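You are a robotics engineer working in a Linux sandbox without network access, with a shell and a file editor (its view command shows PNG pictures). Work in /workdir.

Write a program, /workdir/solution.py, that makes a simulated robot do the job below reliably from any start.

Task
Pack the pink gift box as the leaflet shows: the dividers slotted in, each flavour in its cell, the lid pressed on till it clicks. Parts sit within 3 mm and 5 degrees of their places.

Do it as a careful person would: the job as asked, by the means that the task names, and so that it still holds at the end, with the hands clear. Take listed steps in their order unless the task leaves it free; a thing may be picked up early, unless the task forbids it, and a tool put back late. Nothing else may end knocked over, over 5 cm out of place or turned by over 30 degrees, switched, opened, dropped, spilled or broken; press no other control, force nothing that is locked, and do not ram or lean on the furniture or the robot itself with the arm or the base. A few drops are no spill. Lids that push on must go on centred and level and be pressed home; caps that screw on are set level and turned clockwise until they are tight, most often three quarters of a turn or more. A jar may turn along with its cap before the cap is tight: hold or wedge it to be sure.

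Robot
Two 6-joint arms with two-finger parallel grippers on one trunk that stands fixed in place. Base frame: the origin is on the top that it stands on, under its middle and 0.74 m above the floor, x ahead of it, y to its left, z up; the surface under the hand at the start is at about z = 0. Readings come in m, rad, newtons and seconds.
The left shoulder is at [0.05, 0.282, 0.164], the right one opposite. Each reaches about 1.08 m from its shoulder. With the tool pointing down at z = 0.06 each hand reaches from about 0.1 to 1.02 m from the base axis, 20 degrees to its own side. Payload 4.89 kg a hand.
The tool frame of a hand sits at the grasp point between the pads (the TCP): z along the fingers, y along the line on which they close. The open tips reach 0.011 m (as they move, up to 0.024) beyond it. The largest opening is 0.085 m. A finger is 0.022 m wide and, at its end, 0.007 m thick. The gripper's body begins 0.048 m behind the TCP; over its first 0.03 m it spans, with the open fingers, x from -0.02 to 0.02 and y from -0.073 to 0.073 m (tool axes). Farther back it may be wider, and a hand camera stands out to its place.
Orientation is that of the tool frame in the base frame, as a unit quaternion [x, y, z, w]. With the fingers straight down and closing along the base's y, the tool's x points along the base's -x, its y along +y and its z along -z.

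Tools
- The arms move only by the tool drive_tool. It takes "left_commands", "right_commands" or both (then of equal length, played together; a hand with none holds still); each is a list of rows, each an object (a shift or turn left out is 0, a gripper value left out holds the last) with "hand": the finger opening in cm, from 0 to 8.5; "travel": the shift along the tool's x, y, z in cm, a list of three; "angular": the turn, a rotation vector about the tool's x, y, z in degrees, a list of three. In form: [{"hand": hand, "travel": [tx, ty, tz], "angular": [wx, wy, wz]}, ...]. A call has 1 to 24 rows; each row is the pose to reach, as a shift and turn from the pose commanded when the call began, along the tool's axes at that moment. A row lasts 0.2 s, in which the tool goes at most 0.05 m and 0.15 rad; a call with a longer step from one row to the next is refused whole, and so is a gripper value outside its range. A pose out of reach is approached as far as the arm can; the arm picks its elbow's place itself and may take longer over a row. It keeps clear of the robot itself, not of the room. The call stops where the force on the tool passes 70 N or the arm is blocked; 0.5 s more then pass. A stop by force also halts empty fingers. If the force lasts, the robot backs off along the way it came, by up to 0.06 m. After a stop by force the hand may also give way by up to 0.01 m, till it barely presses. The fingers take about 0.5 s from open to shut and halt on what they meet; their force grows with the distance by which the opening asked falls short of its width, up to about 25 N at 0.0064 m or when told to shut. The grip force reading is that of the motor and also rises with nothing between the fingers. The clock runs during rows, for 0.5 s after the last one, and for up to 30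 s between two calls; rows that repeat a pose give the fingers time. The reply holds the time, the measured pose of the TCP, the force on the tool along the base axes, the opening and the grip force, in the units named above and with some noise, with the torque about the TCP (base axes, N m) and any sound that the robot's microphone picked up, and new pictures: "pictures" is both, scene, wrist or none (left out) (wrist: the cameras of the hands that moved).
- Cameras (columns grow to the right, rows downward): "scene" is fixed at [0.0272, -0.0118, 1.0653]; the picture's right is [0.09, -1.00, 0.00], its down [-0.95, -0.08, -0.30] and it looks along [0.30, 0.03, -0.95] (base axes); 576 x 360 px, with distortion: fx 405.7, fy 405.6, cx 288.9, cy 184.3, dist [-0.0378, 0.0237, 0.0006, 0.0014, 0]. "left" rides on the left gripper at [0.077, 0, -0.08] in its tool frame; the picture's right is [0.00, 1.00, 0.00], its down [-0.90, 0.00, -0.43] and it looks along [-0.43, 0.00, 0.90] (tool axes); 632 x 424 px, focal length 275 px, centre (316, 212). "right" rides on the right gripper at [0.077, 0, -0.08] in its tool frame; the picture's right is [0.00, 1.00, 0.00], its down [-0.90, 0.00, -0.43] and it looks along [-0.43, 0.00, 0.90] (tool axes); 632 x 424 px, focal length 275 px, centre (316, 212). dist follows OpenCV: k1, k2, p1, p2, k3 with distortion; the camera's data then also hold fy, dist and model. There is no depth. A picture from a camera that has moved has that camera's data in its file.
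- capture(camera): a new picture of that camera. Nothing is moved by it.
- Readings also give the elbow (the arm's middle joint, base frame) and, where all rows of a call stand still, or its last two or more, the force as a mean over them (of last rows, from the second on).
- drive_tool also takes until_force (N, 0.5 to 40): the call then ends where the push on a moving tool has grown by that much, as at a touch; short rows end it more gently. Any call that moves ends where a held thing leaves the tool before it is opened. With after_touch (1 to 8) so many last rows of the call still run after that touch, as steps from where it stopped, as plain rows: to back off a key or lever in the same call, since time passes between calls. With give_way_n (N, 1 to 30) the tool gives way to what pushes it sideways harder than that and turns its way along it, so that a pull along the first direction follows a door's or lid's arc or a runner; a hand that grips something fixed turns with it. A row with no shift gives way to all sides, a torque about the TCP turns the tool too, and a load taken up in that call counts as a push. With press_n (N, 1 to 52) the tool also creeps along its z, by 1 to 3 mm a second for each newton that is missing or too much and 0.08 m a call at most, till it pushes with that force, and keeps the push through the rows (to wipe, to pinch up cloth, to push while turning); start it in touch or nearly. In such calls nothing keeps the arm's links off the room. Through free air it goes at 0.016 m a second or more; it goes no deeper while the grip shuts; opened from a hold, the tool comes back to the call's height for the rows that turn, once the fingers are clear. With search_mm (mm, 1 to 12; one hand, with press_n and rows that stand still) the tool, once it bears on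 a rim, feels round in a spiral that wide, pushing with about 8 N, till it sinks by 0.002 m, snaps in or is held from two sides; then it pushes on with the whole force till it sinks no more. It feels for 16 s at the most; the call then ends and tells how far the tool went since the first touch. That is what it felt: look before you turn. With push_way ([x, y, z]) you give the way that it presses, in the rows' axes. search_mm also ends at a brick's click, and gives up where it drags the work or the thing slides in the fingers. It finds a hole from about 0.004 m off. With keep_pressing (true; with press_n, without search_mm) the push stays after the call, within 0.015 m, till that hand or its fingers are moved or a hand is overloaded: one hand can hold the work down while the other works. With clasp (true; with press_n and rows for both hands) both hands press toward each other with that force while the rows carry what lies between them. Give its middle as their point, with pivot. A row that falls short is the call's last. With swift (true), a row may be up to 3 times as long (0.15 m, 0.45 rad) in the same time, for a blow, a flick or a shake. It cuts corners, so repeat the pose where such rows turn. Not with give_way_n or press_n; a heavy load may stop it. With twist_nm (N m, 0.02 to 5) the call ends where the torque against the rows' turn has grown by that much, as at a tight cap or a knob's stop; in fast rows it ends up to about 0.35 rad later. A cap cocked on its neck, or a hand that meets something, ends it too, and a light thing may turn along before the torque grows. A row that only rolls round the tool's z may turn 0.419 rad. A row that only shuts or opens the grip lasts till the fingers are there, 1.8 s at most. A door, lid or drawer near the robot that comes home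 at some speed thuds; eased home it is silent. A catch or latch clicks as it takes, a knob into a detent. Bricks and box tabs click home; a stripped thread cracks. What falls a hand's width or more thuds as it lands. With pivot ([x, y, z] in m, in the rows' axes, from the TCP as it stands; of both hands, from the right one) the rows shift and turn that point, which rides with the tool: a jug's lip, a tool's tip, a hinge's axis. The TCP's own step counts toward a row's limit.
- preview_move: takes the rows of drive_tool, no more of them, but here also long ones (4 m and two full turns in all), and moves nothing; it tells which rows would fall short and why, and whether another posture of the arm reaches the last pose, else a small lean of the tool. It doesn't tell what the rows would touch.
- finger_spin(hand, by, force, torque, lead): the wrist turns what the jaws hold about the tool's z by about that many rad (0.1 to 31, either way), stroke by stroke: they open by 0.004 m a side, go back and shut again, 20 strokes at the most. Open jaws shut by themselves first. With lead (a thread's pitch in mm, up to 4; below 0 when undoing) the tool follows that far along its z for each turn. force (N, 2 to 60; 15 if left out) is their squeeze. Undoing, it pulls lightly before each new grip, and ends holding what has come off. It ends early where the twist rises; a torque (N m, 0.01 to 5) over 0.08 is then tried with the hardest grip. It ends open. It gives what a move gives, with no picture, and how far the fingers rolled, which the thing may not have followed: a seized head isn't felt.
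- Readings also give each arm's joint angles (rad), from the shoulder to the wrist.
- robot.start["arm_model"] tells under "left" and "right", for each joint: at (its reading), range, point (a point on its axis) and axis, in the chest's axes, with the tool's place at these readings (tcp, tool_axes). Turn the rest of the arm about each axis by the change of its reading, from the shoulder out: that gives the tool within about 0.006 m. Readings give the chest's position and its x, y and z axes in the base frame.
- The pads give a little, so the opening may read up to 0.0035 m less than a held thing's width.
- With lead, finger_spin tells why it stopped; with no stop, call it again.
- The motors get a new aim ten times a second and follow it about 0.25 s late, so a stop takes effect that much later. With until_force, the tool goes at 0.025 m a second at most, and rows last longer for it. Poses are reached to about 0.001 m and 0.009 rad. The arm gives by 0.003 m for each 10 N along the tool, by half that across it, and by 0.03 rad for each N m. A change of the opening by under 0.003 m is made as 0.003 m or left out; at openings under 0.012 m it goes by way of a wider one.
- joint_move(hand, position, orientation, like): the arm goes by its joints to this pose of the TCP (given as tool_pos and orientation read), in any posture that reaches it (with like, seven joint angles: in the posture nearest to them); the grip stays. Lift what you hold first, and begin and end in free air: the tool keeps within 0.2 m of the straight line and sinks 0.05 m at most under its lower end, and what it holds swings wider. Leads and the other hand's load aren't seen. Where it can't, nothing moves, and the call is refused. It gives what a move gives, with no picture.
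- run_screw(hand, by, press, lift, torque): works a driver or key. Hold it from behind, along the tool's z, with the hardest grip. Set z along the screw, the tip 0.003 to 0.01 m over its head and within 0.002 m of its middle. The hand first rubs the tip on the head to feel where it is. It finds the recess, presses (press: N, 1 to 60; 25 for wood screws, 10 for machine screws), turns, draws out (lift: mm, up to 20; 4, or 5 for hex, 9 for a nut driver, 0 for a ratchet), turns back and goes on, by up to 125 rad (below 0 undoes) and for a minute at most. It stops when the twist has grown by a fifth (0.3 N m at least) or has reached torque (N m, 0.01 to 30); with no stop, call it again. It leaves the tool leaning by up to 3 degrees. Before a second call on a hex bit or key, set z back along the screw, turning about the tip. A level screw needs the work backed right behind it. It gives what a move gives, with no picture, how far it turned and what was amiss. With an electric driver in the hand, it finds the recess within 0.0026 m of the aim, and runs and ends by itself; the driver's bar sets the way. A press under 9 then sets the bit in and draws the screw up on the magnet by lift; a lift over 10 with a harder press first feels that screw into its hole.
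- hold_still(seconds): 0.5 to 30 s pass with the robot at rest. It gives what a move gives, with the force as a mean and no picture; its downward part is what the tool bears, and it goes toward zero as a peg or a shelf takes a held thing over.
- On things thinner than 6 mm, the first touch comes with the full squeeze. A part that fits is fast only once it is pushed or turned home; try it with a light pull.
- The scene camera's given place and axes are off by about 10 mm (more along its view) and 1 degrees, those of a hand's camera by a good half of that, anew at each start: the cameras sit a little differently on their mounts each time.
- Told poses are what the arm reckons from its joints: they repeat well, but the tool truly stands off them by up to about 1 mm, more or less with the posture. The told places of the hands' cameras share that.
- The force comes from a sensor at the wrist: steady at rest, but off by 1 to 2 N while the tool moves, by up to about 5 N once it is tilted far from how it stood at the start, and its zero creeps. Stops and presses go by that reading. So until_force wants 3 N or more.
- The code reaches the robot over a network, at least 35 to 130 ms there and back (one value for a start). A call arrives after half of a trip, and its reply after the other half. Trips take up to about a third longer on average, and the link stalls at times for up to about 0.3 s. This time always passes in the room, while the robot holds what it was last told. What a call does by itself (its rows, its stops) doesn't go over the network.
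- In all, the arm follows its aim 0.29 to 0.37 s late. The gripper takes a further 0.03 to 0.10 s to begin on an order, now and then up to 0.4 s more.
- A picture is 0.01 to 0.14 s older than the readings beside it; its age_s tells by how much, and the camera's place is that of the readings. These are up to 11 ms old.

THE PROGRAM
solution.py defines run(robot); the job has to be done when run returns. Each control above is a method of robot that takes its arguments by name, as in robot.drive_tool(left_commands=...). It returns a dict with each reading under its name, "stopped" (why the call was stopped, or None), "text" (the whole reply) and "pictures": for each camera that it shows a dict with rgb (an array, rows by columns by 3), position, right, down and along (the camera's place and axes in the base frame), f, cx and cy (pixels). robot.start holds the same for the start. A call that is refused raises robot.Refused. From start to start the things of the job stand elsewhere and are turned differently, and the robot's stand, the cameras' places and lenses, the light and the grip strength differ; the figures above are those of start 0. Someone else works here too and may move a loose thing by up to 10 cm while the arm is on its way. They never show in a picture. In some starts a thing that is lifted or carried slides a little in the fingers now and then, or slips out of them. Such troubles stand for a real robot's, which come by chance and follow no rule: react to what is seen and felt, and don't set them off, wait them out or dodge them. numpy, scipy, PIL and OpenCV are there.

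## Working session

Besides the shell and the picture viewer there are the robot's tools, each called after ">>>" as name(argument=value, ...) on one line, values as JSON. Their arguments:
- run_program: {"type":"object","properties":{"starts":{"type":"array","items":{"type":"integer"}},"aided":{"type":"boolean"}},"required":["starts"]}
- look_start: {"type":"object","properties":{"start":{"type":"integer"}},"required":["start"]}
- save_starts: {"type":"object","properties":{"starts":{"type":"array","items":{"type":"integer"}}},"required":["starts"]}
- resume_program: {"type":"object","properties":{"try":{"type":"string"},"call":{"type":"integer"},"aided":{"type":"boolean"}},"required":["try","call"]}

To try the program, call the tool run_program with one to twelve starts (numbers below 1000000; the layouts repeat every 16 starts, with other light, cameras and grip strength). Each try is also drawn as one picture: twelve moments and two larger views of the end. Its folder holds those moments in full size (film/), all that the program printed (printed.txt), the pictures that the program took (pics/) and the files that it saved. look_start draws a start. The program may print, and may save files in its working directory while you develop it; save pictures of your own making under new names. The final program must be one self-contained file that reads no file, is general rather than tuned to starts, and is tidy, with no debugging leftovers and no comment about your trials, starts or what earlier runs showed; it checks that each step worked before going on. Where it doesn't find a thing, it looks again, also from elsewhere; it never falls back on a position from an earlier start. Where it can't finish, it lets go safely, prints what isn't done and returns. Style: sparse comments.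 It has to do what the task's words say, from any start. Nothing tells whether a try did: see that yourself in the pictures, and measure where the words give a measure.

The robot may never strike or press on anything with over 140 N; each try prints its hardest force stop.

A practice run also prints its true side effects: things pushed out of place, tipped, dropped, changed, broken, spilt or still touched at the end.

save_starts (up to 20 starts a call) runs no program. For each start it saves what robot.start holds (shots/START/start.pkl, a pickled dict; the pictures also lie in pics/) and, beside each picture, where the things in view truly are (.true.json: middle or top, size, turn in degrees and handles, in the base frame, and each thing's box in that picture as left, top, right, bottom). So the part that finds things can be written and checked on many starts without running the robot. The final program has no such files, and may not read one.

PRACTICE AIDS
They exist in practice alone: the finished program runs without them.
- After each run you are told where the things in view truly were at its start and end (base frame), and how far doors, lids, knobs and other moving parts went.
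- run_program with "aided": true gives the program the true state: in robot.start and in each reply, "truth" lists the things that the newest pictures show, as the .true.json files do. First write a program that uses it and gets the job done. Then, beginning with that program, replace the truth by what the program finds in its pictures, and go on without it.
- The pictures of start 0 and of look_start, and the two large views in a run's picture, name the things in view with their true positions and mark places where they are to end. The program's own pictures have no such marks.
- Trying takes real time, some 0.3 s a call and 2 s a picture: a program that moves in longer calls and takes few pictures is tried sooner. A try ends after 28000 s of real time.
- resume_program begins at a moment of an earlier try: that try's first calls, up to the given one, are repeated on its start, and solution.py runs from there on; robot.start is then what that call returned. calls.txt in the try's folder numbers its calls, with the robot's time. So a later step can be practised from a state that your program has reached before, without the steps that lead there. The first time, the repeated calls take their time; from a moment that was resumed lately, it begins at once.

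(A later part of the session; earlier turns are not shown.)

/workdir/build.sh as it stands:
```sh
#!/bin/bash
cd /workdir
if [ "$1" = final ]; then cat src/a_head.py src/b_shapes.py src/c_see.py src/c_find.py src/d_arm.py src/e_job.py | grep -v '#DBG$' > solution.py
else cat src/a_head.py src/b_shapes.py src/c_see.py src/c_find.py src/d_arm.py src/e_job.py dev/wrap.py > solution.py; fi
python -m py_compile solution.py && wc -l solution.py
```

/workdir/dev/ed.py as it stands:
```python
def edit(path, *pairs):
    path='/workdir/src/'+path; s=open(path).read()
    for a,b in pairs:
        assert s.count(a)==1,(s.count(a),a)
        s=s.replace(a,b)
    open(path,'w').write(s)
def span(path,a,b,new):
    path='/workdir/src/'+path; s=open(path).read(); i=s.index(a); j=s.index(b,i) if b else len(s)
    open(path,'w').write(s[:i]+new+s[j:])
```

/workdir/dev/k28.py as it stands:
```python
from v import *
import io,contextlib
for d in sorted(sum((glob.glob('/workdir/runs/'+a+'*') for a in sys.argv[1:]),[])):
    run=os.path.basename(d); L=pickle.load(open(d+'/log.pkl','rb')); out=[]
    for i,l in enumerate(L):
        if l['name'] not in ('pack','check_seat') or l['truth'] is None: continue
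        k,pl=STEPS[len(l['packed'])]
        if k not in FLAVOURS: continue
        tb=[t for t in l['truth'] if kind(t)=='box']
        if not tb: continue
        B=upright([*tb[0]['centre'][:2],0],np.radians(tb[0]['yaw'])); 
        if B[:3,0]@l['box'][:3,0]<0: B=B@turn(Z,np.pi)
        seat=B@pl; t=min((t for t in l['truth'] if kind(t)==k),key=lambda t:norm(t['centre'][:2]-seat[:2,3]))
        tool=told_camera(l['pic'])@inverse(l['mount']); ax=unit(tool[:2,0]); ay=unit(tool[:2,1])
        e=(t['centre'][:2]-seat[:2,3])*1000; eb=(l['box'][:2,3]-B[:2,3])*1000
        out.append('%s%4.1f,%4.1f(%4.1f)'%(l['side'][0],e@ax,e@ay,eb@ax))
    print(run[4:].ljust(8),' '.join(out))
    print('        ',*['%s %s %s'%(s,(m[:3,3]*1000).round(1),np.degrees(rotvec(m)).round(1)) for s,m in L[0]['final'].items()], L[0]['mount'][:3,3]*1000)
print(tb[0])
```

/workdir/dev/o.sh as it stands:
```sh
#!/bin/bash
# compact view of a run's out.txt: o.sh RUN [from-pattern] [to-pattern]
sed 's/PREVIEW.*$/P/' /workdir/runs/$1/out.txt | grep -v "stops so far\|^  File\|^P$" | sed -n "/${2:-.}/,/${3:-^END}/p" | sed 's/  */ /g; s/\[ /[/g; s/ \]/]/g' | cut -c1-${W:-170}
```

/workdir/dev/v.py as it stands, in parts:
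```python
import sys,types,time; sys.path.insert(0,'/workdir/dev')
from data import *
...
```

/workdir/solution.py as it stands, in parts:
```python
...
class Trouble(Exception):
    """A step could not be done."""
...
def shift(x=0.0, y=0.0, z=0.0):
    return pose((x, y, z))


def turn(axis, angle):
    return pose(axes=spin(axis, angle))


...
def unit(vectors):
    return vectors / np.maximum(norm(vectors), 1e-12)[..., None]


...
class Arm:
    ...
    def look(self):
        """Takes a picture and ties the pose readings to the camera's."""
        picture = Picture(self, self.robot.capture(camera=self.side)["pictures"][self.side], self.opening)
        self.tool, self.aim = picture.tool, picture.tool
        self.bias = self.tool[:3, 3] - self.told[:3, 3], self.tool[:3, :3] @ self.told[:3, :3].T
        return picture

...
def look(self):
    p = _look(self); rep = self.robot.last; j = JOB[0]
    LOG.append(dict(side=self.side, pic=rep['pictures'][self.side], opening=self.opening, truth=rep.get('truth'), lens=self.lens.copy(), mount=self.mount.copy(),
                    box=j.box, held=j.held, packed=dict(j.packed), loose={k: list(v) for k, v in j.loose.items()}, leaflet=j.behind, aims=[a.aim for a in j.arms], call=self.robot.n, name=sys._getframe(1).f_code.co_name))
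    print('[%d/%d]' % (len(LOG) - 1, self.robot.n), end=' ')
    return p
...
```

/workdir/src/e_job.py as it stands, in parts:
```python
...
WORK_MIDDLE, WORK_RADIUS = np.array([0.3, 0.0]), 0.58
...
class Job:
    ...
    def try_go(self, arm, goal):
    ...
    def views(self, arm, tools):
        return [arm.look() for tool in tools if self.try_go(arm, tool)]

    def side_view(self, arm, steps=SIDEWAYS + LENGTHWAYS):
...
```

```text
start 55: the program ran to its end; ended at 731 s after 492 calls; force stops 0; side effects: none; picture: runs/024_start55/film.png
truly, at the start (base frame, m): pink gift box middle [0.202, -0.082, 0.023], turned -62.0 degrees; long white divider middle [0.389, -0.147, 0.02], turned -165.0 degrees; long white divider middle [0.334, -0.299, 0.028], turned -92.0 degrees; pandan filled cracker middle [0.286, 0.233, 0.039], turned -64.0 degrees; vanilla filled cracker middle [0.338, 0.259, 0.039], turned -64.0 degrees; chocolate filled cracker middle [0.234, 0.208, 0.039], turned -64.0 degrees; pandan filled cracker middle [0.329, 0.147, 0.039], turned -64.0 degrees; vanilla filled cracker middle [0.381, 0.173, 0.039], turned -64.0 degrees; chocolate filled cracker middle [0.277, 0.122, 0.039], turned -64.0 degrees; clear gift box lid middle [0.435, -0.295, 0.032], turned -90.0 degrees; gift box leaflet middle [0.61, -0.058, 0.133], turned -90.0 degrees; divider rack middle [0.294, -0.297, 0.01], turned -92.0 degrees; cracker rack middle [0.307, 0.19, 0.012], turned -64.0 degrees
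truly, at the end (base frame, m): pink gift box middle [0.202, -0.082, 0.023], turned -63.0 degrees; short teal divider middle [0.202, -0.082, 0.024], turned -153.0 degrees; long white divider middle [0.218, -0.074, 0.024], turned 117.0 degrees; long white divider middle [0.185, -0.09, 0.024], turned 117.0 degrees; pandan filled cracker middle [0.22, -0.116, 0.035], turned 118.0 degrees; vanilla filled cracker middle [0.217, -0.031, 0.035], turned -63.0 degrees; chocolate filled cracker middle [0.184, -0.047, 0.035], turned 118.0 degrees; pandan filled cracker middle [0.152, -0.065, 0.035], turned 118.0 degrees; vanilla filled cracker middle [0.188, -0.133, 0.035], turned 118.0 degrees; chocolate filled cracker middle [0.253, -0.099, 0.035], turned 118.0 degrees; clear gift box lid middle [0.202, -0.082, 0.066], turned 118.0 degrees; snack box tuck flap middle [0.379, -0.79, 0.248], turned to 0.0 degrees (shut 90.0, open 0.0); snack box left lid wing middle [0.379, -0.665, 0.146], turned to 0.0 degrees (shut 90.0, open 0.0); snack box lid middle [0.379, -0.79, 0.143], turned to 0.0 degrees (shut 90.0, open 0.0); snack box left wall top middle [0.305, -0.686, 0.071], turned to 90.0 degrees (shut 90.0, open 0.0); snack box left outer wall middle [0.305, -0.684, 0.036], turned to 89.6 degrees (shut 90.0, open 0.0)
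truly, parts that move: snack box left lid wing turns from 90 (shut) to 0 (open) degrees: 0 at the start, 0 to 0 on the way, 0 at the end; snack box tuck flap turns from 90 (shut) to 0 (open) degrees: 0 at the start, 0 to 0 on the way, 0 at the end; snack box lid turns from 90 (shut) to 0 (open) degrees: 0 at the start, 0 to 0 on the way, 0 at the end; snack box left wall top turns from 90 (shut) to 0 (open) degrees: 90 at the start, 90 to 90 on the way, 90 at the end; snack box left outer wall turns from 90 (shut) to 0 (open) degrees: 89.6 at the start, 89.6 to 89.6 on the way, 89.6 at the end
[84/484] [85/487] box 0.89 [ 0.39 -0.13] -0.07
seated lid 1.01 [ 0.3   0.21 -0.05] [ 0.2  -0.01  0.11]
END cpu 60 real 1118

start 56: the program ran to its end; ended at 698 s after 480 calls; force stops 0; side effects: none; picture: runs/024_start56/film.png
truly, at the start (base frame, m): pink gift box middle [0.416, 0.01, 0.023], turned -8.0 degrees; short teal divider middle [0.191, 0.035, 0.02], turned -65.0 degrees; long white divider middle [0.28, -0.03, 0.02], turned -78.0 degrees; long white divider middle [0.194, -0.121, 0.025], turned -77.0 degrees; pandan filled cracker middle [0.236, 0.276, 0.039], turned -67.0 degrees; vanilla filled cracker middle [0.29, 0.299, 0.039], turned -67.0 degrees; chocolate filled cracker middle [0.183, 0.254, 0.039], turned -67.0 degrees; pandan filled cracker middle [0.274, 0.188, 0.039], turned -67.0 degrees; vanilla filled cracker middle [0.327, 0.211, 0.039], turned -67.0 degrees; chocolate filled cracker middle [0.22, 0.165, 0.039], turned -67.0 degrees; clear gift box lid middle [0.43, -0.27, 0.032], turned -83.0 degrees; gift box leaflet middle [0.624, -0.02, 0.133], turned -90.0 degrees; cracker rack middle [0.255, 0.232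, 0.012], turned -67.0 degrees
truly, at the end (base frame, m): pink gift box middle [0.415, 0.012, 0.023], turned -9.0 degrees; short teal divider middle [0.415, 0.012, 0.024], turned -99.0 degrees; long white divider middle [0.412, -0.006, 0.024], turned -9.0 degrees; long white divider middle [0.418, 0.03, 0.024], turned -9.0 degrees; pandan filled cracker middle [0.371, -0.018, 0.035], turned -9.0 degrees; vanilla filled cracker middle [0.383, 0.054, 0.035], turned -10.0 degrees; chocolate filled cracker middle [0.378, 0.019, 0.035], turned -10.0 degrees; pandan filled cracker middle [0.452, 0.006, 0.035], turned -9.0 degrees; vanilla filled cracker middle [0.447, -0.031, 0.035], turned -10.0 degrees; chocolate filled cracker middle [0.459, 0.042, 0.035], turned -10.0 degrees; clear gift box lid middle [0.415, 0.012, 0.066], turned -9.0 degrees; snack box tuck flap middle [0.379, -0.74, 0.248], turned to 0.0 degrees (shut 90.0, open 0.0); snack box left lid wing middle [0.379, -0.615, 0.146], turned to 0.0 degrees (shut 90.0, open 0.0); snack box lid middle [0.379, -0.74, 0.143], turned to 0.0 degrees (shut 90.0, open 0.0); snack box right lid wing middle [0.379, -0.865, 0.146], turned to 0.0 degrees (shut 90.0, open 0.0); snack box left wall top middle [0.305, -0.636, 0.071], turned to 90.0 degrees (shut 90.0, open 0.0)
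truly, parts that move: snack box left lid wing turns from 90 (shut) to 0 (open) degrees: 0 at the start, 0 to 0 on the way, 0 at the end; snack box lid turns from 90 (shut) to 0 (open) degrees: 0 at the start, 0 to 0 on the way, 0 at the end; snack box left wall top turns from 90 (shut) to 0 (open) degrees: 90 at the start, 90 to 90 on the way, 90 at the end; snack box back wall turns from 90 (shut) to 0 (open) degrees: 90 at the start, 90 to 90 on the way, 90 at the end; snack box left outer wall turns from 90 (shut) to 0 (open) degrees: 89.6 at the start, 89.6 to 89.6 on the way, 89.6 at the end; snack box tuck flap turns from 90 (shut) to 0 (open) degrees: 0 at the start, 0 to 0 on the way, 0 at the end; snack box right lid wing turns from 90 (shut) to 0 (open) degrees: 0 at the start, 0 to 0 on the way, 0 at the end
[79/472] [80/475] box 0.69 [0.34 0.63] -0.19
seated lid 1.03 [-0.12 -0.31  0.12] [-0.02 -0.    0.1 ]
END cpu 48 real 1098

start 57: the program ran to its end; ended at 728 s after 471 calls; force stops 0; side effects: none; picture: runs/024_start57/film.png
truly, at the start (base frame, m): pink gift box middle [0.244, -0.001, 0.023], turned 54.0 degrees; short teal divider middle [0.129, -0.25, 0.02], turned 144.0 degrees; long white divider middle [0.302, -0.145, 0.02], turned 167.0 degrees; long white divider middle [0.437, -0.127, 0.02], turned -59.0 degrees; pandan filled cracker middle [0.242, 0.271, 0.039], turned -86.0 degrees; vanilla filled cracker middle [0.3, 0.275, 0.039], turned -86.0 degrees; chocolate filled cracker middle [0.184, 0.267, 0.039], turned -86.0 degrees; pandan filled cracker middle [0.249, 0.175, 0.039], turned -86.0 degrees; vanilla filled cracker middle [0.307, 0.179, 0.039], turned -86.0 degrees; chocolate filled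 cracker middle [0.191, 0.171, 0.039], turned -86.0 degrees; clear gift box lid middle [0.519, -0.323, 0.032], turned -2.0 degrees; gift box leaflet middle [0.601, 0.011, 0.133], turned -89.0 degrees; divider rack middle [0.275, -0.245, 0.01], turned -90.0 degrees; drink middle [0.395, -0.465, 0.02], turned -90.0 degrees
truly, at the end (base frame, m): pink gift box middle [0.244, -0.001, 0.023], turned 53.0 degrees; short teal divider middle [0.244, -0.001, 0.024], turned 143.0 degrees; long white divider middle [0.259, -0.012, 0.024], turned -127.0 degrees; long white divider middle [0.229, 0.011, 0.024], turned -127.0 degrees; pandan filled cracker middle [0.238, 0.053, 0.035], turned -127.0 degrees; vanilla filled cracker middle [0.191, -0.008, 0.035], turned -127.0 degrees; pandan filled cracker middle [0.221, -0.031, 0.035], turned -127.0 degrees; vanilla filled cracker middle [0.297, 0.008, 0.035], turned -127.0 degrees; chocolate filled cracker middle [0.251, -0.054, 0.035], turned -127.0 degrees; clear gift box lid middle [0.244, -0.001, 0.066], turned 53.0 degrees; snack box tuck flap middle [0.379, -0.74, 0.248], turned to 0.0 degrees (shut 90.0, open 0.0); snack box left lid wing middle [0.379, -0.615, 0.146], turned to 0.0 degrees (shut 90.0, open 0.0); snack box lid middle [0.379, -0.74, 0.143], turned to 0.0 degrees (shut 90.0, open 0.0); snack box left wall top middle [0.305, -0.636, 0.071], turned to 90.0 degrees (shut 90.0, open 0.0); snack box left outer wall middle [0.305, -0.634, 0.036], turned to 89.6 degrees (shut 90.0, open 0.0); snack box right wall top middle [0.305, -0.844, 0.071], turned to 90.0 degrees (shut 90.0, open 0.0)
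truly, parts that move: snack box tuck flap turns from 90 (shut) to 0 (open) degrees: 0 at the start, 0 to 0 on the way, 0 at the end; snack box left lid wing turns from 90 (shut) to 0 (open) degrees: 0 at the start, 0 to 0 on the way, 0 at the end; snack box lid turns from 90 (shut) to 0 (open) degrees: 0 at the start, 0 to 0 on the way, 0 at the end; snack box left wall top turns from 90 (shut) to 0 (open) degrees: 90 at the start, 90 to 90 on the way, 90 at the end; snack box left outer wall turns from 90 (shut) to 0 (open) degrees: 89.6 at the start, 89.6 to 89.6 on the way, 89.6 at the end; snack box right wall top turns from 90 (shut) to 0 (open) degrees: 90 at the start, 90 to 90 on the way, 90 at the end
[80/464] [81/467] box 0.55 [0.09 0.9 ] -0.06
seated lid 0.98 [ 0.02  0.52 -0.03] [0.36 0.   0.09]
END cpu 46 real 1073

start 58: the program ran to its end; ended at 727 s after 485 calls; force stops 0; side effects: none; picture: runs/024_start58/film.png
truly, at the start (base frame, m): pink gift box middle [0.119, 0.159, 0.023], turned 109.0 degrees; short teal divider middle [0.107, -0.051, 0.02], turned -142.0 degrees; long white divider middle [0.303, 0.15, 0.02], turned 157.0 degrees; long white divider middle [0.434, 0.147, 0.02], turned -117.0 degrees; pandan filled cracker middle [0.411, 0.424, 0.039], turned -96.0 degrees; vanilla filled cracker middle [0.469, 0.418, 0.039], turned -96.0 degrees; chocolate filled cracker middle [0.354, 0.431, 0.039], turned -96.0 degrees; pandan filled cracker middle [0.401, 0.329, 0.039], turned -96.0 degrees; vanilla filled cracker middle [0.458, 0.323, 0.039], turned -96.0 degrees; chocolate filled cracker middle [0.343, 0.335, 0.039], turned -96.0 degrees; clear gift box lid middle [0.426, -0.045, 0.032], turned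 93.0 degrees; gift box leaflet middle [0.614, 0.174, 0.133], turned -90.0 degrees; divider rack middle [0.275, -0.045, 0.01], turned -90.0 degrees; cracker rack middle [0.406, 0.377, 0.012], turned -96.0 degrees
truly, at the end (base frame, m): pink gift box middle [0.121, 0.16, 0.023], turned 109.0 degrees; short teal divider middle [0.121, 0.16, 0.024], turned -161.0 degrees; long white divider middle [0.104, 0.153, 0.024], turned 109.0 degrees; long white divider middle [0.139, 0.166, 0.024], turned -71.0 degrees; pandan filled cracker middle [0.075, 0.184, 0.035], turned -71.0 degrees; vanilla filled cracker middle [0.143, 0.209, 0.035], turned -70.0 degrees; chocolate filled cracker middle [0.109, 0.196, 0.035], turned -71.0 degrees; pandan filled cracker middle [0.134, 0.124, 0.035], turned -71.0 degrees; vanilla filled cracker middle [0.099, 0.112, 0.035], turned -71.0 degrees; chocolate filled cracker middle [0.17, 0.135, 0.035], turned -71.0 degrees; clear gift box lid middle [0.121, 0.16, 0.066], turned 109.0 degrees; snack box tuck flap middle [0.379, -0.54, 0.248], turned to 0.0 degrees (shut 90.0, open 0.0); snack box right lid wing middle [0.379, -0.665, 0.146], turned to 0.0 degrees (shut 90.0, open 0.0); snack box lid middle [0.379, -0.54, 0.143], turned to 0.0 degrees (shut 90.0, open 0.0); snack box right wall top middle [0.305, -0.644, 0.071], turned to 90.0 degrees (shut 90.0, open 0.0); snack box left lid wing middle [0.379, -0.415, 0.146], turned to 0.0 degrees (shut 90.0, open 0.0)
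truly, parts that move: snack box tuck flap turns from 90 (shut) to 0 (open) degrees: 0 at the start, 0 to 0 on the way, 0 at the end; snack box lid turns from 90 (shut) to 0 (open) degrees: 0 at the start, 0 to 0 on the way, 0 at the end; snack box left lid wing turns from 90 (shut) to 0 (open) degrees: 0 at the start, 0 to 0 on the way, 0 at the end; snack box back wall turns from 90 (shut) to 0 (open) degrees: 90 at the start, 90 to 90 on the way, 90 at the end; snack box left wall top turns from 90 (shut) to 0 (open) degrees: 90 at the start, 90 to 90 on the way, 90 at the end; snack box left outer wall turns from 90 (shut) to 0 (open) degrees: 89.6 at the start, 89.6 to 89.6 on the way, 89.6 at the end; snack box right lid wing turns from 90 (shut) to 0 (open) degrees: 0 at the start, 0 to 0 on the way, 0 at the end; snack box right wall top turns from 90 (shut) to 0 (open) degrees: 90 at the start, 90 to 90 on the way, 90 at the end
[80/480] [81/483] box 0.66 [ 1.15 -1.07] -0.23
seated lid 0.93 [-0.3   0.08 -0.18] [ 0.24 -0.   -0.57]
END cpu 36 real 1099

start 59: the program ran to its end; ended at 710 s after 494 calls; force stops 0; side effects: none; picture: runs/024_start59/film.png
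truly, at the start (base frame, m): pink gift box middle [0.369, 0.019, 0.023], turned 173.0 degrees; long white divider middle [0.425, -0.124, 0.02], turned 157.0 degrees; long white divider middle [0.094, -0.145, 0.02], turned -100.0 degrees; pandan filled cracker middle [0.299, 0.281, 0.039], turned -69.0 degrees; vanilla filled cracker middle [0.353, 0.301, 0.039], turned -69.0 degrees; chocolate filled cracker middle [0.245, 0.26, 0.039], turned -69.0 degrees; pandan filled cracker middle [0.333, 0.191, 0.039], turned -69.0 degrees; vanilla filled cracker middle [0.387, 0.211, 0.039], turned -69.0 degrees; chocolate filled cracker middle [0.279, 0.17, 0.039], turned -69.0 degrees; clear gift box lid middle [0.512, -0.34, 0.032], turned -11.0 degrees; gift box leaflet middle [0.62, -0.033, 0.133], turned -89.0 degrees; drink middle [0.395, -0.465, 0.02], turned -90.0 degrees
truly, at the end (base frame, m): pink gift box middle [0.367, 0.019, 0.023], turned 173.0 degrees; short teal divider middle [0.367, 0.019, 0.024], turned 83.0 degrees; long white divider middle [0.37, 0.037, 0.024], turned 173.0 degrees; long white divider middle [0.366, 0.001, 0.024], turned 173.0 degrees; pandan filled cracker middle [0.324, -0.013, 0.035], turned -6.0 degrees; vanilla filled cracker middle [0.333, 0.059, 0.035], turned -6.0 degrees; chocolate filled cracker middle [0.329, 0.024, 0.035], turned -7.0 degrees; pandan filled cracker middle [0.405, 0.014, 0.035], turned -7.0 degrees; vanilla filled cracker middle [0.401, -0.022, 0.035], turned -6.0 degrees; chocolate filled cracker middle [0.409, 0.052, 0.035], turned -7.0 degrees; clear gift box lid middle [0.367, 0.019, 0.066], turned -6.0 degrees; snack box tuck flap middle [0.379, -0.74, 0.248], turned to 0.0 degrees (shut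 90.0, open 0.0); snack box left lid wing middle [0.379, -0.615, 0.146], turned to 0.0 degrees (shut 90.0, open 0.0); snack box lid middle [0.379, -0.74, 0.143], turned to 0.0 degrees (shut 90.0, open 0.0); snack box right lid wing middle [0.379, -0.865, 0.146], turned to 0.0 degrees (shut 90.0, open 0.0); snack box left wall top middle [0.305, -0.636, 0.071], turned to 90.0 degrees (shut 90.0, open 0.0)
truly, parts that move: snack box tuck flap turns from 90 (shut) to 0 (open) degrees: 0 at the start, 0 to 0 on the way, 0 at the end; snack box lid turns from 90 (shut) to 0 (open) degrees: 0 at the start, 0 to 0 on the way, 0 at the end; snack box right lid wing turns from 90 (shut) to 0 (open) degrees: 0 at the start, 0 to 0 on the way, 0 at the end; snack box back wall turns from 90 (shut) to 0 (open) degrees: 90 at the start, 90 to 90 on the way, 90 at the end; snack box left outer wall turns from 90 (shut) to 0 (open) degrees: 89.6 at the start, 89.6 to 89.6 on the way, 89.6 at the end; snack box right inner wall turns from 90 (shut) to 0 (open) degrees: 90 at the start, 90 to 90 on the way, 90 at the end; snack box left lid wing turns from 90 (shut) to 0 (open) degrees: 0 at the start, 0 to 0 on the way, 0 at the end; snack box left wall top turns from 90 (shut) to 0 (open) degrees: 90 at the start, 90 to 90 on the way, 90 at the end
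[74/487] [75/490] box 0.48 [0.58 0.47] 0.14
seated lid 1.0 [ 0.51  0.19 -0.13] [-0.13  0.   -0.03]
END cpu 33 real 1141
```

```bash
cd /workdir && python dev/res.py 024 | sed 's/STOP stopped in row [0-9]* ([a-z]* hand): the held thing left[^>]*//g' ; cd dev; python k28.py 024 | grep '^start'
```

```text
024_start48 |teal Lf taps1 P3 |whit Lf taps9 |whit Lf taps7 |pand Lf |pand Lf |vani Lf |vani Lf |choc Lf |choc Lf <65/399 > <65/399 chocolate: it slipped out of the fingers> Lf |lid Lf snap@17.59 box0.79 <80/494 END cpu 47 real 1150>
024_start49 |teal Lfe held0.06 P20 |whit R |whit R taps6 |pand R |pand R |vani R |vani R |choc Rf |choc Rf |lid Rf snap@21.97 box0.71 <77/483 END cpu 35 real 1049>
024_start50 |teal R taps12 |whit R |whit R taps2 |pand R |pand R |vani R |vani R |choc R |choc R |lid R snap@21.61 box0.7 <75/448 END cpu 32 real 978>
024_start51 |teal R taps5 |whit R taps1 |whit R <29/148 STOP None ["row 12 (row 12: the arm would meet the robot's body; short> <29/148 missed [-0.42 -0.06 0.43] [ 0.07 -0.26 -11.61]> <29/148 white: the fingers did not get it> R taps11 |pand R |pand Rf |vani Rf |vani Rf |choc Rf |choc Rf |lid Rf snap@29.01 box0.57 <77/474 END cpu 39 real 1109>
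024_start52 |teal R taps1 |whit Lf taps1 |whit Lf taps7 |pand Lf |pand Lf box0.77 |vani Lf |vani Lf box0.76 |choc Lf |choc Lf |lid Lf snap@25.92 box0.66 <75/448 END cpu 32 real 1007>
024_start53 |teal R taps2 |whit R taps3 |whit R taps3 |pand Rf |pand Rf |vani Rf |vani Rf |choc Rf |choc Rf <65/367 > <65/367 chocolate: it slipped out of the fingers> Rfe Rfe close0.59 |lid L snap@29.03 <84/495 END cpu 58 real 1151>
024_start54 |teal R taps1 |whit Lf taps9 |whit Lf |pand Lf |pand Lf |vani Lf |vani Lf |choc Lf |choc Lf |lid Lf snap@30.03 box0.61 <75/450 END cpu 32 real 1078>
024_start55 |teal Lf |whit Lf |whit Lf |pand Lf |pand Lf |vani Lf |vani Lf <53/289 > <53/289 vanilla: it slipped out of the fingers> Lf |choc Lf |choc Lf <70/391 > <70/391 chocolate: it slipped out of the fingers> Lf |lid Lf snap@25.95 <85/487 END cpu 60 real 1118>
024_start56 |teal R taps3 |whit R taps3 |whit R taps7 |pand R |pand Rf |vani Rf |vani Rf |choc Rf |choc Rf <65/380 > <65/380 chocolate: it slipped out of the fingers> Rf |lid Rf snap@21.44 box0.69 <80/475 END cpu 48 real 1098>
024_start57 |teal Lfe close0.04 Lf P2 |whit Lf |whit Lf Lf taps1 |pand Lf |pand Lf |vani Lf |vani Lf |choc Lf |choc Rf |lid Rf snap@19.69 box0.55 <81/467 END cpu 46 real 1073>
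024_start58 |teal Rf box0.78 taps4 |whit Rf |whit Rf taps6 |pand Rf |pand L |vani L |vani L |choc L |choc L |lid L <71/414 missed [-0.71 0.06 0.21] [0.19 0.07 0.02]> <71/414 lid: the fingers did not get it> L L L box0.67 box0.63 snap@29.09 box0.66 taps2 <81/483 END cpu 36 real 1099>
024_start59 |teal R taps14 |whit R taps5 |whit R taps15 |pand R |pand Rf box0.78 |vani Rf |vani Rf |choc Rf |choc Rf |lid Rf box0.79 box0.74 snap@21.49 box0.48 <75/490 END cpu 33 real 1141>
start48  l 0.4,-0.3( 0.4) l 0.6, 0.7(-0.2) l-0.1, 0.6(-0.2) l 1.3, 0.1( 0.3) l 0.6, 0.0( 0.2) l-0.3, 0.3(-0.4)
start49  r 0.2, 0.2( 0.9) r 0.1,-1.0( 0.9) r 0.2,-0.2( 0.7) r-0.2, 0.2( 1.0) r 0.5, 0.2( 1.0) r 0.4,-1.0( 1.0)
start50  r 0.0,-0.8( 0.6) r-1.3,-0.4( 0.4) r 0.1,-0.9( 0.4) r-2.7,-0.3(-0.9) r 0.9,-0.5( 1.0) r-0.4,-0.2( 0.6)
start51  r-0.1, 0.3(-0.3) r-1.1,-0.3(-0.8) r 0.3, 0.6(-0.7) r-0.4, 0.4(-0.5) r 0.1, 0.2(-0.2) r-0.9,-0.4(-0.8)
start52  l 0.2, 1.0(-0.2) l-0.3, 1.0(-0.4) l 0.7, 0.0(-0.1) l 0.3, 1.0(-0.5) l 0.2, 0.0(-0.4) l-0.2, 0.0(-0.4)
start53  r-0.2, 0.3( 0.8) r-0.5,-0.6( 0.7) r 0.1,-0.4( 0.2) r-0.1, 0.4( 0.7) r-0.4, 0.2( 0.7) l 1.6,-1.0( 1.7)
start54  l 0.0, 0.7( 1.5) l-0.5, 0.1( 1.5) l-1.5,-0.2( 0.3) l 0.4,-0.7( 1.2) l-0.5, 0.0( 1.4) l 1.1, 0.2( 1.6)
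start55  l-0.2, 0.6( 0.1) l-0.9, 1.1( 0.3) l 1.0, 0.1(-0.4) l-0.9, 1.4( 0.3) l-0.9, 0.3( 0.3) l 0.2,-0.6( 0.5)
start56  r-0.8, 0.1(-1.1) r-0.5,-0.5(-1.2) r-0.1,-0.5(-1.4) r-0.1,-0.5(-1.0) r-0.5, 0.6(-1.2) r 0.6,-1.1(-1.4)
start57  l-0.4, 0.3(-0.4) l-1.3, 0.3(-0.6) l-0.8, 0.1(-0.8) l-0.8, 1.1(-0.3) l-0.9, 0.1(-0.5) r-1.0,-0.5( 0.1)
start58  r 0.0, 0.1(-0.4) l-0.4,-1.0( 1.2) l-0.3,-0.4( 1.2) l-0.7, 0.1( 1.6) l 1.7, 0.4( 1.2) l 0.3,-1.0( 1.5)
start59  r 0.1, 0.3(-0.1) r-0.5,-0.0(-0.5) r-0.4, 1.4(-0.8) r-0.5,-0.3(-0.5) r-1.6,-0.8(-0.5) r-1.1,-0.2(-0.5)
```

```bash
cd /workdir && W=150 dev/o.sh 024_start58 '== lid' | grep -v "^ lid" | head -40; echo; W=150 dev/o.sh 024_start49 '== teal' '== white' | grep -v "P$" | head; echo; W=220 dev/o.sh 024_start51 '\[27\/' '\[32\/' | head -20
```

```text
== lid
plan lid left 0.9 0.0 0.0333 [426.55 -46.34 0.]
[70/411] [71/414] close 0.96 [0.1 0.25 0.] [0. 0. -0.3] [426.29 -46.25 0.]
gripped 0.0 29.9 [-0.36 0.21 0.36]
missed [-0.71 0.06 0.21] [0.19 0.07 0.02]
lid: the fingers did not get it
plan lid left 0.9 0.0 0.0193 [426.29 -46.25 0.]
[72/426] [73/429] close 0.77 [-105.34 13.47 2.4] [-0.23 13.15 -0.39] [418.33 -152.15 2.4]
plan lid left 0.9 0.0 0.0333 [418.33 -152.15 2.4]
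[74/434] [75/437] close 0.97 [10.42 -0.62 -0.03] [-0.29 -10.33 -0.21] [418.5 -141.99 0.]
plan lid left 0.9 0.0 0.0333 [418.5 -141.99 0.]
[76/441] [77/444] close 0.99 [1.13 -0.18 0.4] [-0.33 -1.28 0.1] [418.62 -140.84 0.35]
gripped 0.0121 38.5 [-0.19 0.72 0.72]
[78/453] held 0.92 [0.09 -0.97 0.57] [-0. -0.02 0.09]
box 0.67 [0.01 -0.18] -0.06
[79/455] held 0.91 [-0.05 -0.05 0.1] [0. -0.04 -0.03]
box 0.63 [0.25 -0.16] 0.07
 in 8.0 [-1.11 0.52 9.19] [0.35 0.28 0.07] [0.4 0. -0.6] False
 in 4.2 [-0.04 -0.22 8.19] [0.01 0.18 0.17] [0.3 -1.4 -0.7] False
 in -1.8 [0.32 0.04 3.69] [-0.05 -0.14 -0.34] [-0.6 2.2 0.4] False
 ODD 473 drive_tool [('heard', 'snap')]
[80/480] [81/483] box 0.66 [1.15 -1.07] -0.23
seated lid 0.93 [-0.3 0.08 -0.18] [0.24 -0. -0.57]
END cpu 36 real 1099

== teal
plan teal left 2.65 0.1 0.048 [146.53 -299.9 5.34]
[16/92] close 0.81 [1.09 0.76 -0.47] [0.2 -0.2 1.34] [147.63 -299.44 6.1]
gripped 0.04 37.7 [-0.42 -0.34 0.76]
[17/98] held 0.06 [-0.77 1.97 -0.06] [0.01 0.03 0.29]
held 0.65 [10.99 -24.66 -0.06] [0.04 0.02 36.83]
[18/106] [19/109] handover [0.28 -0.14 0.17] 0.0 0.88 [-1.43 -0.34 -2.48] [2.33 -0.66 -0.2]
gripped 0.0099 37.4 [-1.13 -0.57 0.27]
[20/122] held 0.96 [-0.18 -0.96 2.08] [0. -0.03 0.05]
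box 1.0 [-0.04 0.09] -0.07

[26/137] [27/140] box 0.97 [1.2 -0.08] -0.18
seated white 1.05 [-0.72 0.36 -0.04] [-0.06 -0.05 0.01]
== white
plan white right 0.9 0.0 0.0318 [41.59 -179.7 2.85]
[28/145] [29/148] close 0.96 [-0.39 -1.54 -1.76] [-0.42 -1.37 -1.64] [43.12 -179.22 1.1]
STOP None ["row 12 (row 12: the arm would meet the robot's body; short by 0.003 m and 0.0 rad)"]
missed [-0.42 -0.06 0.43] [0.07 -0.26 -11.61]
white: the fingers did not get it
plan white right 0.9 0.0 0.0318 [43.12 -179.22 1.1]
[30/158] [31/161] close 0.91 [-0.23 0.46 -0.23] [-0.36 1.48 -0.01] [43.39 -178.79 0.87]
gripped 0.01 20.0 [0.46 0.19 1.03]
[32/170] held 0.92 [-1.7 0.82 -0.65] [-0. 2.46 -0.01]
```

```bash
cd /workdir && cat > /tmp/e.py <<'EOF'
import sys; sys.path.insert(0,'/workdir/dev')
from ed import *
edit('e_job.py',('''        return [arm.look() for tool in tools if self.try_go(arm, tool)]
''','''        pictures = [arm.look() for tool in tools if self.try_go(arm, tool)]
        if not pictures:
            raise Trouble("the camera could not be brought over the table")
        return pictures
'''))
EOF
python /tmp/e.py && cat > dev/boxmove.py <<'EOF'

_set_in = Job.set_in
DONE = set()
def set_in(self, place):
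    step = len(self.packed)
    if step in (0, 2, 4, 8, 9) and step not in DONE:
        DONE.add(step); r = np.random.default_rng(step + int(self.box[0, 3] * 1000))
        way = unit(np.r_[WORK_MIDDLE + r.normal(size=2) * 0.1 - self.box[:2, 3], 0]); far = r.uniform(0.015, 0.1)
        self.box = shift(*way * far) @ self.box @ turn(Z, r.uniform(-0.4, 0.4)); print('FAKE box moved', step, way * far * 1000)
    return _set_in(self, place)
Job.set_in = set_in
EOF
./build.sh && cat dev/boxmove.py >> solution.py
```

```text
1698 solution.py
```

>>> run_program(starts=[60,61,62,63], aided=true)

```text
start 60: the program ran to its end; ended at 728 s after 513 calls; force stops 0; side effects: none; picture: runs/025_start60/film.png
truly, at the start (base frame, m): pink gift box middle [0.316, 0.074, 0.023], turned 90.0 degrees; short teal divider middle [0.11, 0.039, 0.02], turned 175.0 degrees; long white divider middle [0.076, -0.167, 0.02], turned -37.0 degrees; long white divider middle [0.218, 0.08, 0.02], turned -81.0 degrees; pandan filled cracker middle [0.216, 0.338, 0.039], turned -75.0 degrees; vanilla filled cracker middle [0.272, 0.353, 0.039], turned -75.0 degrees; pandan filled cracker middle [0.241, 0.245, 0.039], turned -75.0 degrees; vanilla filled cracker middle [0.297, 0.26, 0.039], turned -75.0 degrees; chocolate filled cracker middle [0.185, 0.23, 0.039], turned -75.0 degrees; clear gift box lid middle [0.491, -0.295, 0.032], turned 162.0 degrees; gift box leaflet middle [0.539, 0.061, 0.133], turned -90.0 degrees
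truly, at the end (base frame, m): pink gift box middle [0.317, 0.077, 0.023], turned 90.0 degrees; short teal divider middle [0.317, 0.076, 0.024], turned 0.0 degrees; long white divider middle [0.335, 0.077, 0.024], turned -90.0 degrees; long white divider middle [0.298, 0.076, 0.024], turned -90.0 degrees; pandan filled cracker middle [0.317, 0.039, 0.035], turned -90.0 degrees; vanilla filled cracker middle [0.28, 0.038, 0.035], turned -90.0 degrees; chocolate filled cracker middle [0.316, 0.115, 0.035], turned -90.0 degrees; pandan filled cracker middle [0.279, 0.115, 0.035], turned -90.0 degrees; vanilla filled cracker middle [0.354, 0.115, 0.035], turned -90.0 degrees; chocolate filled cracker middle [0.353, 0.038, 0.035], turned -91.0 degrees; clear gift box lid middle [0.317, 0.077, 0.066], turned 90.0 degrees; snack box tuck flap middle [0.329, -0.69, 0.248], turned to 0.0 degrees (shut 90.0, open 0.0); snack box lid middle [0.329, -0.69, 0.143], turned to 0.0 degrees (shut 90.0, open 0.0); snack box left lid wing middle [0.329, -0.565, 0.146], turned to 0.0 degrees (shut 90.0, open 0.0); snack box right lid wing middle [0.329, -0.815, 0.146], turned to 0.0 degrees (shut 90.0, open 0.0); snack box back wall middle [0.329, -0.69, 0.036], turned to 90.0 degrees (shut 90.0, open 0.0)
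truly, parts that move: snack box tuck flap turns from 90 (shut) to 0 (open) degrees: 0 at the start, 0 to 0 on the way, 0 at the end; snack box lid turns from 90 (shut) to 0 (open) degrees: 0 at the start, 0 to 0 on the way, 0 at the end; snack box left lid wing turns from 90 (shut) to 0 (open) degrees: 0 at the start, 0 to 0 on the way, 0 at the end; snack box right lid wing turns from 90 (shut) to 0 (open) degrees: 0 at the start, 0 to 0 on the way, 0 at the end; snack box back wall turns from 90 (shut) to 0 (open) degrees: 90 at the start, 90 to 90 on the way, 90 at the end; snack box left wall top turns from 90 (shut) to 0 (open) degrees: 90 at the start, 90 to 90 on the way, 90 at the end; snack box left outer wall turns from 90 (shut) to 0 (open) degrees: 89.6 at the start, 89.6 to 89.6 on the way, 89.6 at the end
[98/505] [99/508] box 0.63 [0.19 3.45] -0.08
seated lid 1.04 [ 2.68 -0.07 -0.04] [-0.08  0.01  0.14]
END cpu 67 real 840

start 61: the program ran to its end; ended at 775 s after 550 calls; force stops 0; side effects: none; picture: runs/025_start61/film.png
truly, at the start (base frame, m): pink gift box middle [0.136, -0.061, 0.023], turned -95.0 degrees; short teal divider middle [0.157, -0.269, 0.025], turned 25.0 degrees; long white divider middle [0.369, -0.135, 0.02], turned 156.0 degrees; long white divider middle [0.386, -0.021, 0.02], turned -130.0 degrees; pandan filled cracker middle [0.268, 0.208, 0.039], turned -97.0 degrees; vanilla filled cracker middle [0.326, 0.201, 0.039], turned -97.0 degrees; chocolate filled cracker middle [0.211, 0.215, 0.039], turned -97.0 degrees; pandan filled cracker middle [0.257, 0.113, 0.039], turned -97.0 degrees; vanilla filled cracker middle [0.314, 0.106, 0.039], turned -97.0 degrees; chocolate filled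 cracker middle [0.199, 0.12, 0.039], turned -97.0 degrees; clear gift box lid middle [0.425, -0.277, 0.032], turned -98.0 degrees; gift box leaflet middle [0.615, -0.103, 0.133], turned -89.0 degrees; divider rack middle [0.251, -0.292, 0.01], turned -75.0 degrees; cracker rack middle [0.262, 0.161, 0.012], turned -97.0 degrees; drink middle [0.395, -0.515, 0.02], turned -90.0 degrees
truly, at the end (base frame, m): pink gift box middle [0.135, -0.062, 0.023], turned -94.0 degrees; short teal divider middle [0.135, -0.062, 0.024], turned -4.0 degrees; long white divider middle [0.117, -0.061, 0.024], turned 86.0 degrees; long white divider middle [0.154, -0.064, 0.024], turned -94.0 degrees; pandan filled cracker middle [0.132, -0.1, 0.035], turned -94.0 degrees; vanilla filled cracker middle [0.175, -0.026, 0.035], turned -94.0 degrees; chocolate filled cracker middle [0.17, -0.103, 0.035], turned -94.0 degrees; pandan filled cracker middle [0.101, -0.021, 0.035], turned -94.0 degrees; vanilla filled cracker middle [0.096, -0.098, 0.035], turned -94.0 degrees; chocolate filled cracker middle [0.138, -0.024, 0.035], turned -95.0 degrees; clear gift box lid middle [0.135, -0.062, 0.066], turned -94.0 degrees; snack box tuck flap middle [0.379, -0.79, 0.248], turned to 0.0 degrees (shut 90.0, open 0.0); snack box left lid wing middle [0.379, -0.665, 0.146], turned to 0.0 degrees (shut 90.0, open 0.0); snack box lid middle [0.379, -0.79, 0.143], turned to 0.0 degrees (shut 90.0, open 0.0); snack box left wall top middle [0.305, -0.686, 0.071], turned to 90.0 degrees (shut 90.0, open 0.0); snack box left outer wall middle [0.305, -0.684, 0.036], turned to 89.6 degrees (shut 90.0, open 0.0)
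truly, parts that move: snack box tuck flap turns from 90 (shut) to 0 (open) degrees: 0 at the start, 0 to 0 on the way, 0 at the end; snack box lid turns from 90 (shut) to 0 (open) degrees: 0 at the start, 0 to 0 on the way, 0 at the end; snack box right lid wing turns from 90 (shut) to 0 (open) degrees: 0 at the start, 0 to 0 on the way, 0 at the end; snack box back wall turns from 90 (shut) to 0 (open) degrees: 90 at the start, 90 to 90 on the way, 90 at the end; snack box left lid wing turns from 90 (shut) to 0 (open) degrees: 0 at the start, 0 to 0 on the way, 0 at the end; snack box left wall top turns from 90 (shut) to 0 (open) degrees: 90 at the start, 90 to 90 on the way, 90 at the end; snack box left outer wall turns from 90 (shut) to 0 (open) degrees: 89.6 at the start, 89.6 to 89.6 on the way, 89.6 at the end
[102/542] [103/545] box 0.79 [0.33 0.6 ] 0.13
seated lid 1.04 [ 0.07 -0.02 -0.11] [ 0.32 -0.   -0.43]
END cpu 41 real 904

start 62: the program ran to its end; ended at 921 s after 602 calls; force stops 0; side effects: none; picture: runs/025_start62/film.png
truly, at the start (base frame, m): pink gift box middle [0.341, -0.042, 0.023], turned -163.0 degrees; short teal divider middle [0.194, -0.078, 0.02], turned 82.0 degrees; long white divider middle [0.129, -0.143, 0.02], turned 75.0 degrees; long white divider middle [0.284, -0.195, 0.027], turned -31.0 degrees; pandan filled cracker middle [0.285, 0.29, 0.039], turned -82.0 degrees; vanilla filled cracker middle [0.343, 0.297, 0.039], turned -82.0 degrees; chocolate filled cracker middle [0.228, 0.282, 0.039], turned -82.0 degrees; pandan filled cracker middle [0.298, 0.195, 0.039], turned -82.0 degrees; vanilla filled cracker middle [0.355, 0.202, 0.039], turned -82.0 degrees; chocolate filled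 cracker middle [0.24, 0.187, 0.039], turned -82.0 degrees; clear gift box lid middle [0.445, -0.253, 0.032], turned -95.0 degrees; gift box leaflet middle [0.624, -0.02, 0.133], turned -90.0 degrees; cracker rack middle [0.291, 0.242, 0.012], turned -82.0 degrees
truly, at the end (base frame, m): pink gift box middle [0.342, -0.041, 0.023], turned -163.0 degrees; short teal divider middle [0.342, -0.041, 0.024], turned -73.0 degrees; long white divider middle [0.348, -0.059, 0.024], turned -163.0 degrees; long white divider middle [0.337, -0.024, 0.024], turned 17.0 degrees; pandan filled cracker middle [0.369, 0.005, 0.035], turned -163.0 degrees; vanilla filled cracker middle [0.39, -0.065, 0.035], turned -163.0 degrees; chocolate filled cracker middle [0.38, -0.029, 0.035], turned -163.0 degrees; pandan filled cracker middle [0.306, -0.052, 0.035], turned -163.0 degrees; vanilla filled cracker middle [0.294, -0.017, 0.035], turned -163.0 degrees; chocolate filled cracker middle [0.317, -0.088, 0.035], turned -163.0 degrees; clear gift box lid middle [0.342, -0.041, 0.066], turned -163.0 degrees; snack box tuck flap middle [0.379, -0.74, 0.248], turned to 0.0 degrees (shut 90.0, open 0.0); snack box left lid wing middle [0.379, -0.615, 0.146], turned to 0.0 degrees (shut 90.0, open 0.0); snack box lid middle [0.379, -0.74, 0.143], turned to 0.0 degrees (shut 90.0, open 0.0); snack box right lid wing middle [0.379, -0.865, 0.146], turned to 0.0 degrees (shut 90.0, open 0.0); snack box left wall top middle [0.305, -0.636, 0.071], turned to 90.0 degrees (shut 90.0, open 0.0)
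truly, parts that move: snack box tuck flap turns from 90 (shut) to 0 (open) degrees: 0 at the start, 0 to 0 on the way, 0 at the end; snack box lid turns from 90 (shut) to 0 (open) degrees: 0 at the start, 0 to 0 on the way, 0 at the end; snack box right wall top turns from 90 (shut) to 0 (open) degrees: 90 at the start, 90 to 90 on the way, 90 at the end; snack box right inner wall turns from 90 (shut) to 0 (open) degrees: 90 at the start, 90 to 90 on the way, 90 at the end; snack box front wall turns from 90 (shut) to 0 (open) degrees: 90 at the start, 90 to 90 on the way, 90 at the end; snack box left lid wing turns from 90 (shut) to 0 (open) degrees: 0 at the start, 0 to 0 on the way, 0 at the end; snack box right lid wing turns from 90 (shut) to 0 (open) degrees: 0 at the start, 0 to 0 on the way, 0 at the end; snack box left wall top turns from 90 (shut) to 0 (open) degrees: 90 at the start, 90 to 90 on the way, 90 at the end
[109/595] [110/598] box 0.57 [1.02 0.39] 0.04
seated lid 1.03 [-0.05 -0.42  0.13] [-0.07 -0.01 -0.2 ]
END cpu 71 real 1054

start 63: the program ran to its end; ended at 695 s after 497 calls; force stops 0; side effects: none; picture: runs/025_start63/film.png
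truly, at the start (base frame, m): pink gift box middle [0.281, 0.006, 0.023], turned 83.0 degrees; short teal divider middle [0.141, -0.057, 0.02], turned 4.0 degrees; long white divider middle [0.075, -0.236, 0.02], turned -61.0 degrees; long white divider middle [0.279, -0.211, 0.028], turned -88.0 degrees; pandan filled cracker middle [0.303, 0.278, 0.039], turned -55.0 degrees; vanilla filled cracker middle [0.351, 0.311, 0.039], turned -55.0 degrees; chocolate filled cracker middle [0.255, 0.245, 0.039], turned -55.0 degrees; pandan filled cracker middle [0.358, 0.199, 0.039], turned -55.0 degrees; vanilla filled cracker middle [0.405, 0.232, 0.039], turned -55.0 degrees; chocolate filled cracker middle [0.31, 0.166, 0.039], turned -55.0 degrees; clear gift box lid middle [0.393, -0.189, 0.032], turned -93.0 degrees; gift box leaflet middle [0.574, 0.03, 0.133], turned -90.0 degrees; cracker rack middle [0.33, 0.239, 0.012], turned -55.0 degrees
truly, at the end (base frame, m): pink gift box middle [0.281, 0.006, 0.023], turned 83.0 degrees; short teal divider middle [0.282, 0.007, 0.024], turned 173.0 degrees; long white divider middle [0.263, 0.009, 0.024], turned -97.0 degrees; long white divider middle [0.3, 0.004, 0.024], turned -97.0 degrees; pandan filled cracker middle [0.277, -0.031, 0.035], turned -97.0 degrees; vanilla filled cracker middle [0.323, 0.04, 0.035], turned -97.0 degrees; chocolate filled cracker middle [0.314, -0.036, 0.035], turned -97.0 degrees; pandan filled cracker middle [0.249, 0.049, 0.035], turned -97.0 degrees; vanilla filled cracker middle [0.24, -0.027, 0.035], turned -97.0 degrees; chocolate filled cracker middle [0.286, 0.044, 0.035], turned -97.0 degrees; clear gift box lid middle [0.281, 0.006, 0.066], turned -97.0 degrees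; snack box tuck flap middle [0.329, -0.69, 0.248], turned to 0.0 degrees (shut 90.0, open 0.0); snack box lid middle [0.329, -0.69, 0.143], turned to 0.0 degrees (shut 90.0, open 0.0); snack box left lid wing middle [0.329, -0.565, 0.146], turned to 0.0 degrees (shut 90.0, open 0.0); snack box right lid wing middle [0.329, -0.815, 0.146], turned to 0.0 degrees (shut 90.0, open 0.0); snack box back wall middle [0.329, -0.69, 0.036], turned to 90.0 degrees (shut 90.0, open 0.0)
truly, parts that move: snack box tuck flap turns from 90 (shut) to 0 (open) degrees: 0 at the start, 0 to 0 on the way, 0 at the end; snack box lid turns from 90 (shut) to 0 (open) degrees: 0 at the start, 0 to 0 on the way, 0 at the end; snack box left lid wing turns from 90 (shut) to 0 (open) degrees: 0 at the start, 0 to 0 on the way, 0 at the end; snack box right lid wing turns from 90 (shut) to 0 (open) degrees: 0 at the start, 0 to 0 on the way, 0 at the end; snack box back wall turns from 90 (shut) to 0 (open) degrees: 90 at the start, 90 to 90 on the way, 90 at the end
[94/490] [95/493] box 0.84 [0.16 0.26] -0.0
seated lid 1.0 [-0.01  0.11 -0.15] [ 0.02  0.   -0.18]
END cpu 40 real 772
```

```bash
cd /workdir && python dev/res.py 025 | sed 's/STOP stopped in row [0-9]* ([a-z]* hand): the held thing left[^>]*//g; s/FAKE box moved/FK/g; s/\[[-0-9. ]*\]//g' ; cd dev; python k28.py 025 | grep '^start'
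```

```text
025_start60 |teal R <17/65 FK 0 > box0.0 <21/84 sought box 0.9912492919172174 > |whit R <26/111 STOP None ["row 2 (row 2: the arm would meet the robot's body; short b> <26/111 white: the hand was stopped on its way> R |whit R <37/166 FK 2 > box0.0 <41/184 sought box 0.9938990736296678 > taps1 |pand Rf |pand Rf <53/255 FK 4 > box0.3 <57/274 sought box 0.996319854475675 > |vani Rf |vani Rf box0.77 |choc Rf |choc Rf <81/413 FK 8 > box0.03 <85/431 sought box 0.8317821935217655 > |lid Rf <91/462 FK 9 > box0.0 <95/481 sought box 0.9271063739592323 > snap@14.99 box0.63 <99/508 END cpu 67 real 840>
025_start61 |teal Lf <17/68 FK 0 > box0.01 <21/86 sought box 0.9975632098994313 > |whit Lf taps4 |whit Lf <33/162 FK 2 > box0.0 <37/182 sought box 1.0 > taps2 |pand Lf |pand Lf <52/267 FK 4 > box0.03 <56/285 sought box 0.9986078240742644 > P6 |vani Lf box0.63 <67/345 sought box 0.9947119673475786 > |vani Lf |choc Lf |choc Lf <85/448 FK 8 > box0.0 <89/467 sought box 0.9786233143286072 > |lid Lf <95/498 FK 9 > box0.26 <99/516 sought box 0.98812527281557 > snap@23.29 box0.79 <103/545 END cpu 41 real 904>
025_start62 |teal R <17/64 FK 0 > box0.0 <18/73 ODD 75 drive_tool [('heard', 'thud')]> <18/73 > <18/73 teal: it slipped out of the fingers> box0.0 <24/94 sought box 0.9935891789516066 > Re <26/102 > <26/102 missed  > <26/102 teal: the fingers did not get it> Re Re taps1 |whit L taps1 |whit Le <48/240 FK 2 > box0.0 <52/261 sought box 0.8288272350779451 > taps6 |pand R |pand Rf <64/341 FK 4 > box0.02 <68/359 sought box 0.9710605592050128 > |vani Rf |vani Rf |choc Rf |choc Rf <92/498 FK 8 > box0.0 <96/516 sought box 0.9542104217824503 > |lid Rf <102/547 FK 9 > box0.0 <106/566 sought box 0.8712877763506492 > snap@33.09 box0.57 <110/598 END cpu 71 real 1054>
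025_start63 |teal R <17/65 FK 0 > box0.02 <21/84 sought box 0.9992110825049111 > |whit Lf |whit Lf <33/157 FK 2 > box0.02 <37/175 sought box 0.9965508783110486 > |pand Lf |pand Lf <49/242 FK 4 > box0.01 <53/260 sought box 0.9969242473260005 > |vani Lf held0.56 held0.64 |vani Lf |choc Lf |choc Lf <77/399 FK 8 > held0.64 box0.61 <81/417 sought box 0.9683167634265093 > |lid Lf <87/448 FK 9 > box0.07 <91/466 sought box 0.9672881260549615 > snap@16. <95/493 END cpu 40 real 772>
start60  r-0.2,-1.0( 0.9) r-0.7,-0.0( 1.2) r 0.3,-1.0( 1.2) r-0.2,-0.0( 1.0) r 0.7,-0.0( 1.5) r 0.2, 0.0( 1.0)
start61  l-1.1, 1.4(-0.2) l-0.2, 0.8(-0.4) l-0.5,-0.4(-0.4) l 0.5, 0.4(-0.2) l-0.7, 0.3(-0.5) l-0.8, 0.7(-0.8)
start62  r-0.6, 0.0( 1.3) r-0.1,-0.6( 0.8) r-0.6, 0.0( 0.6) r 0.6,-0.0( 1.0) r-0.6,-0.6( 1.1) r-1.6, 0.4( 0.9)
start63  l-1.0,-0.5(-0.4) l-0.5,-0.0(-0.5) l-0.6,-0.5(-0.5) l 0.5,-0.4(-0.3) l-0.5, 0.1(-0.6) l 0.0, 0.7(-0.2)
```

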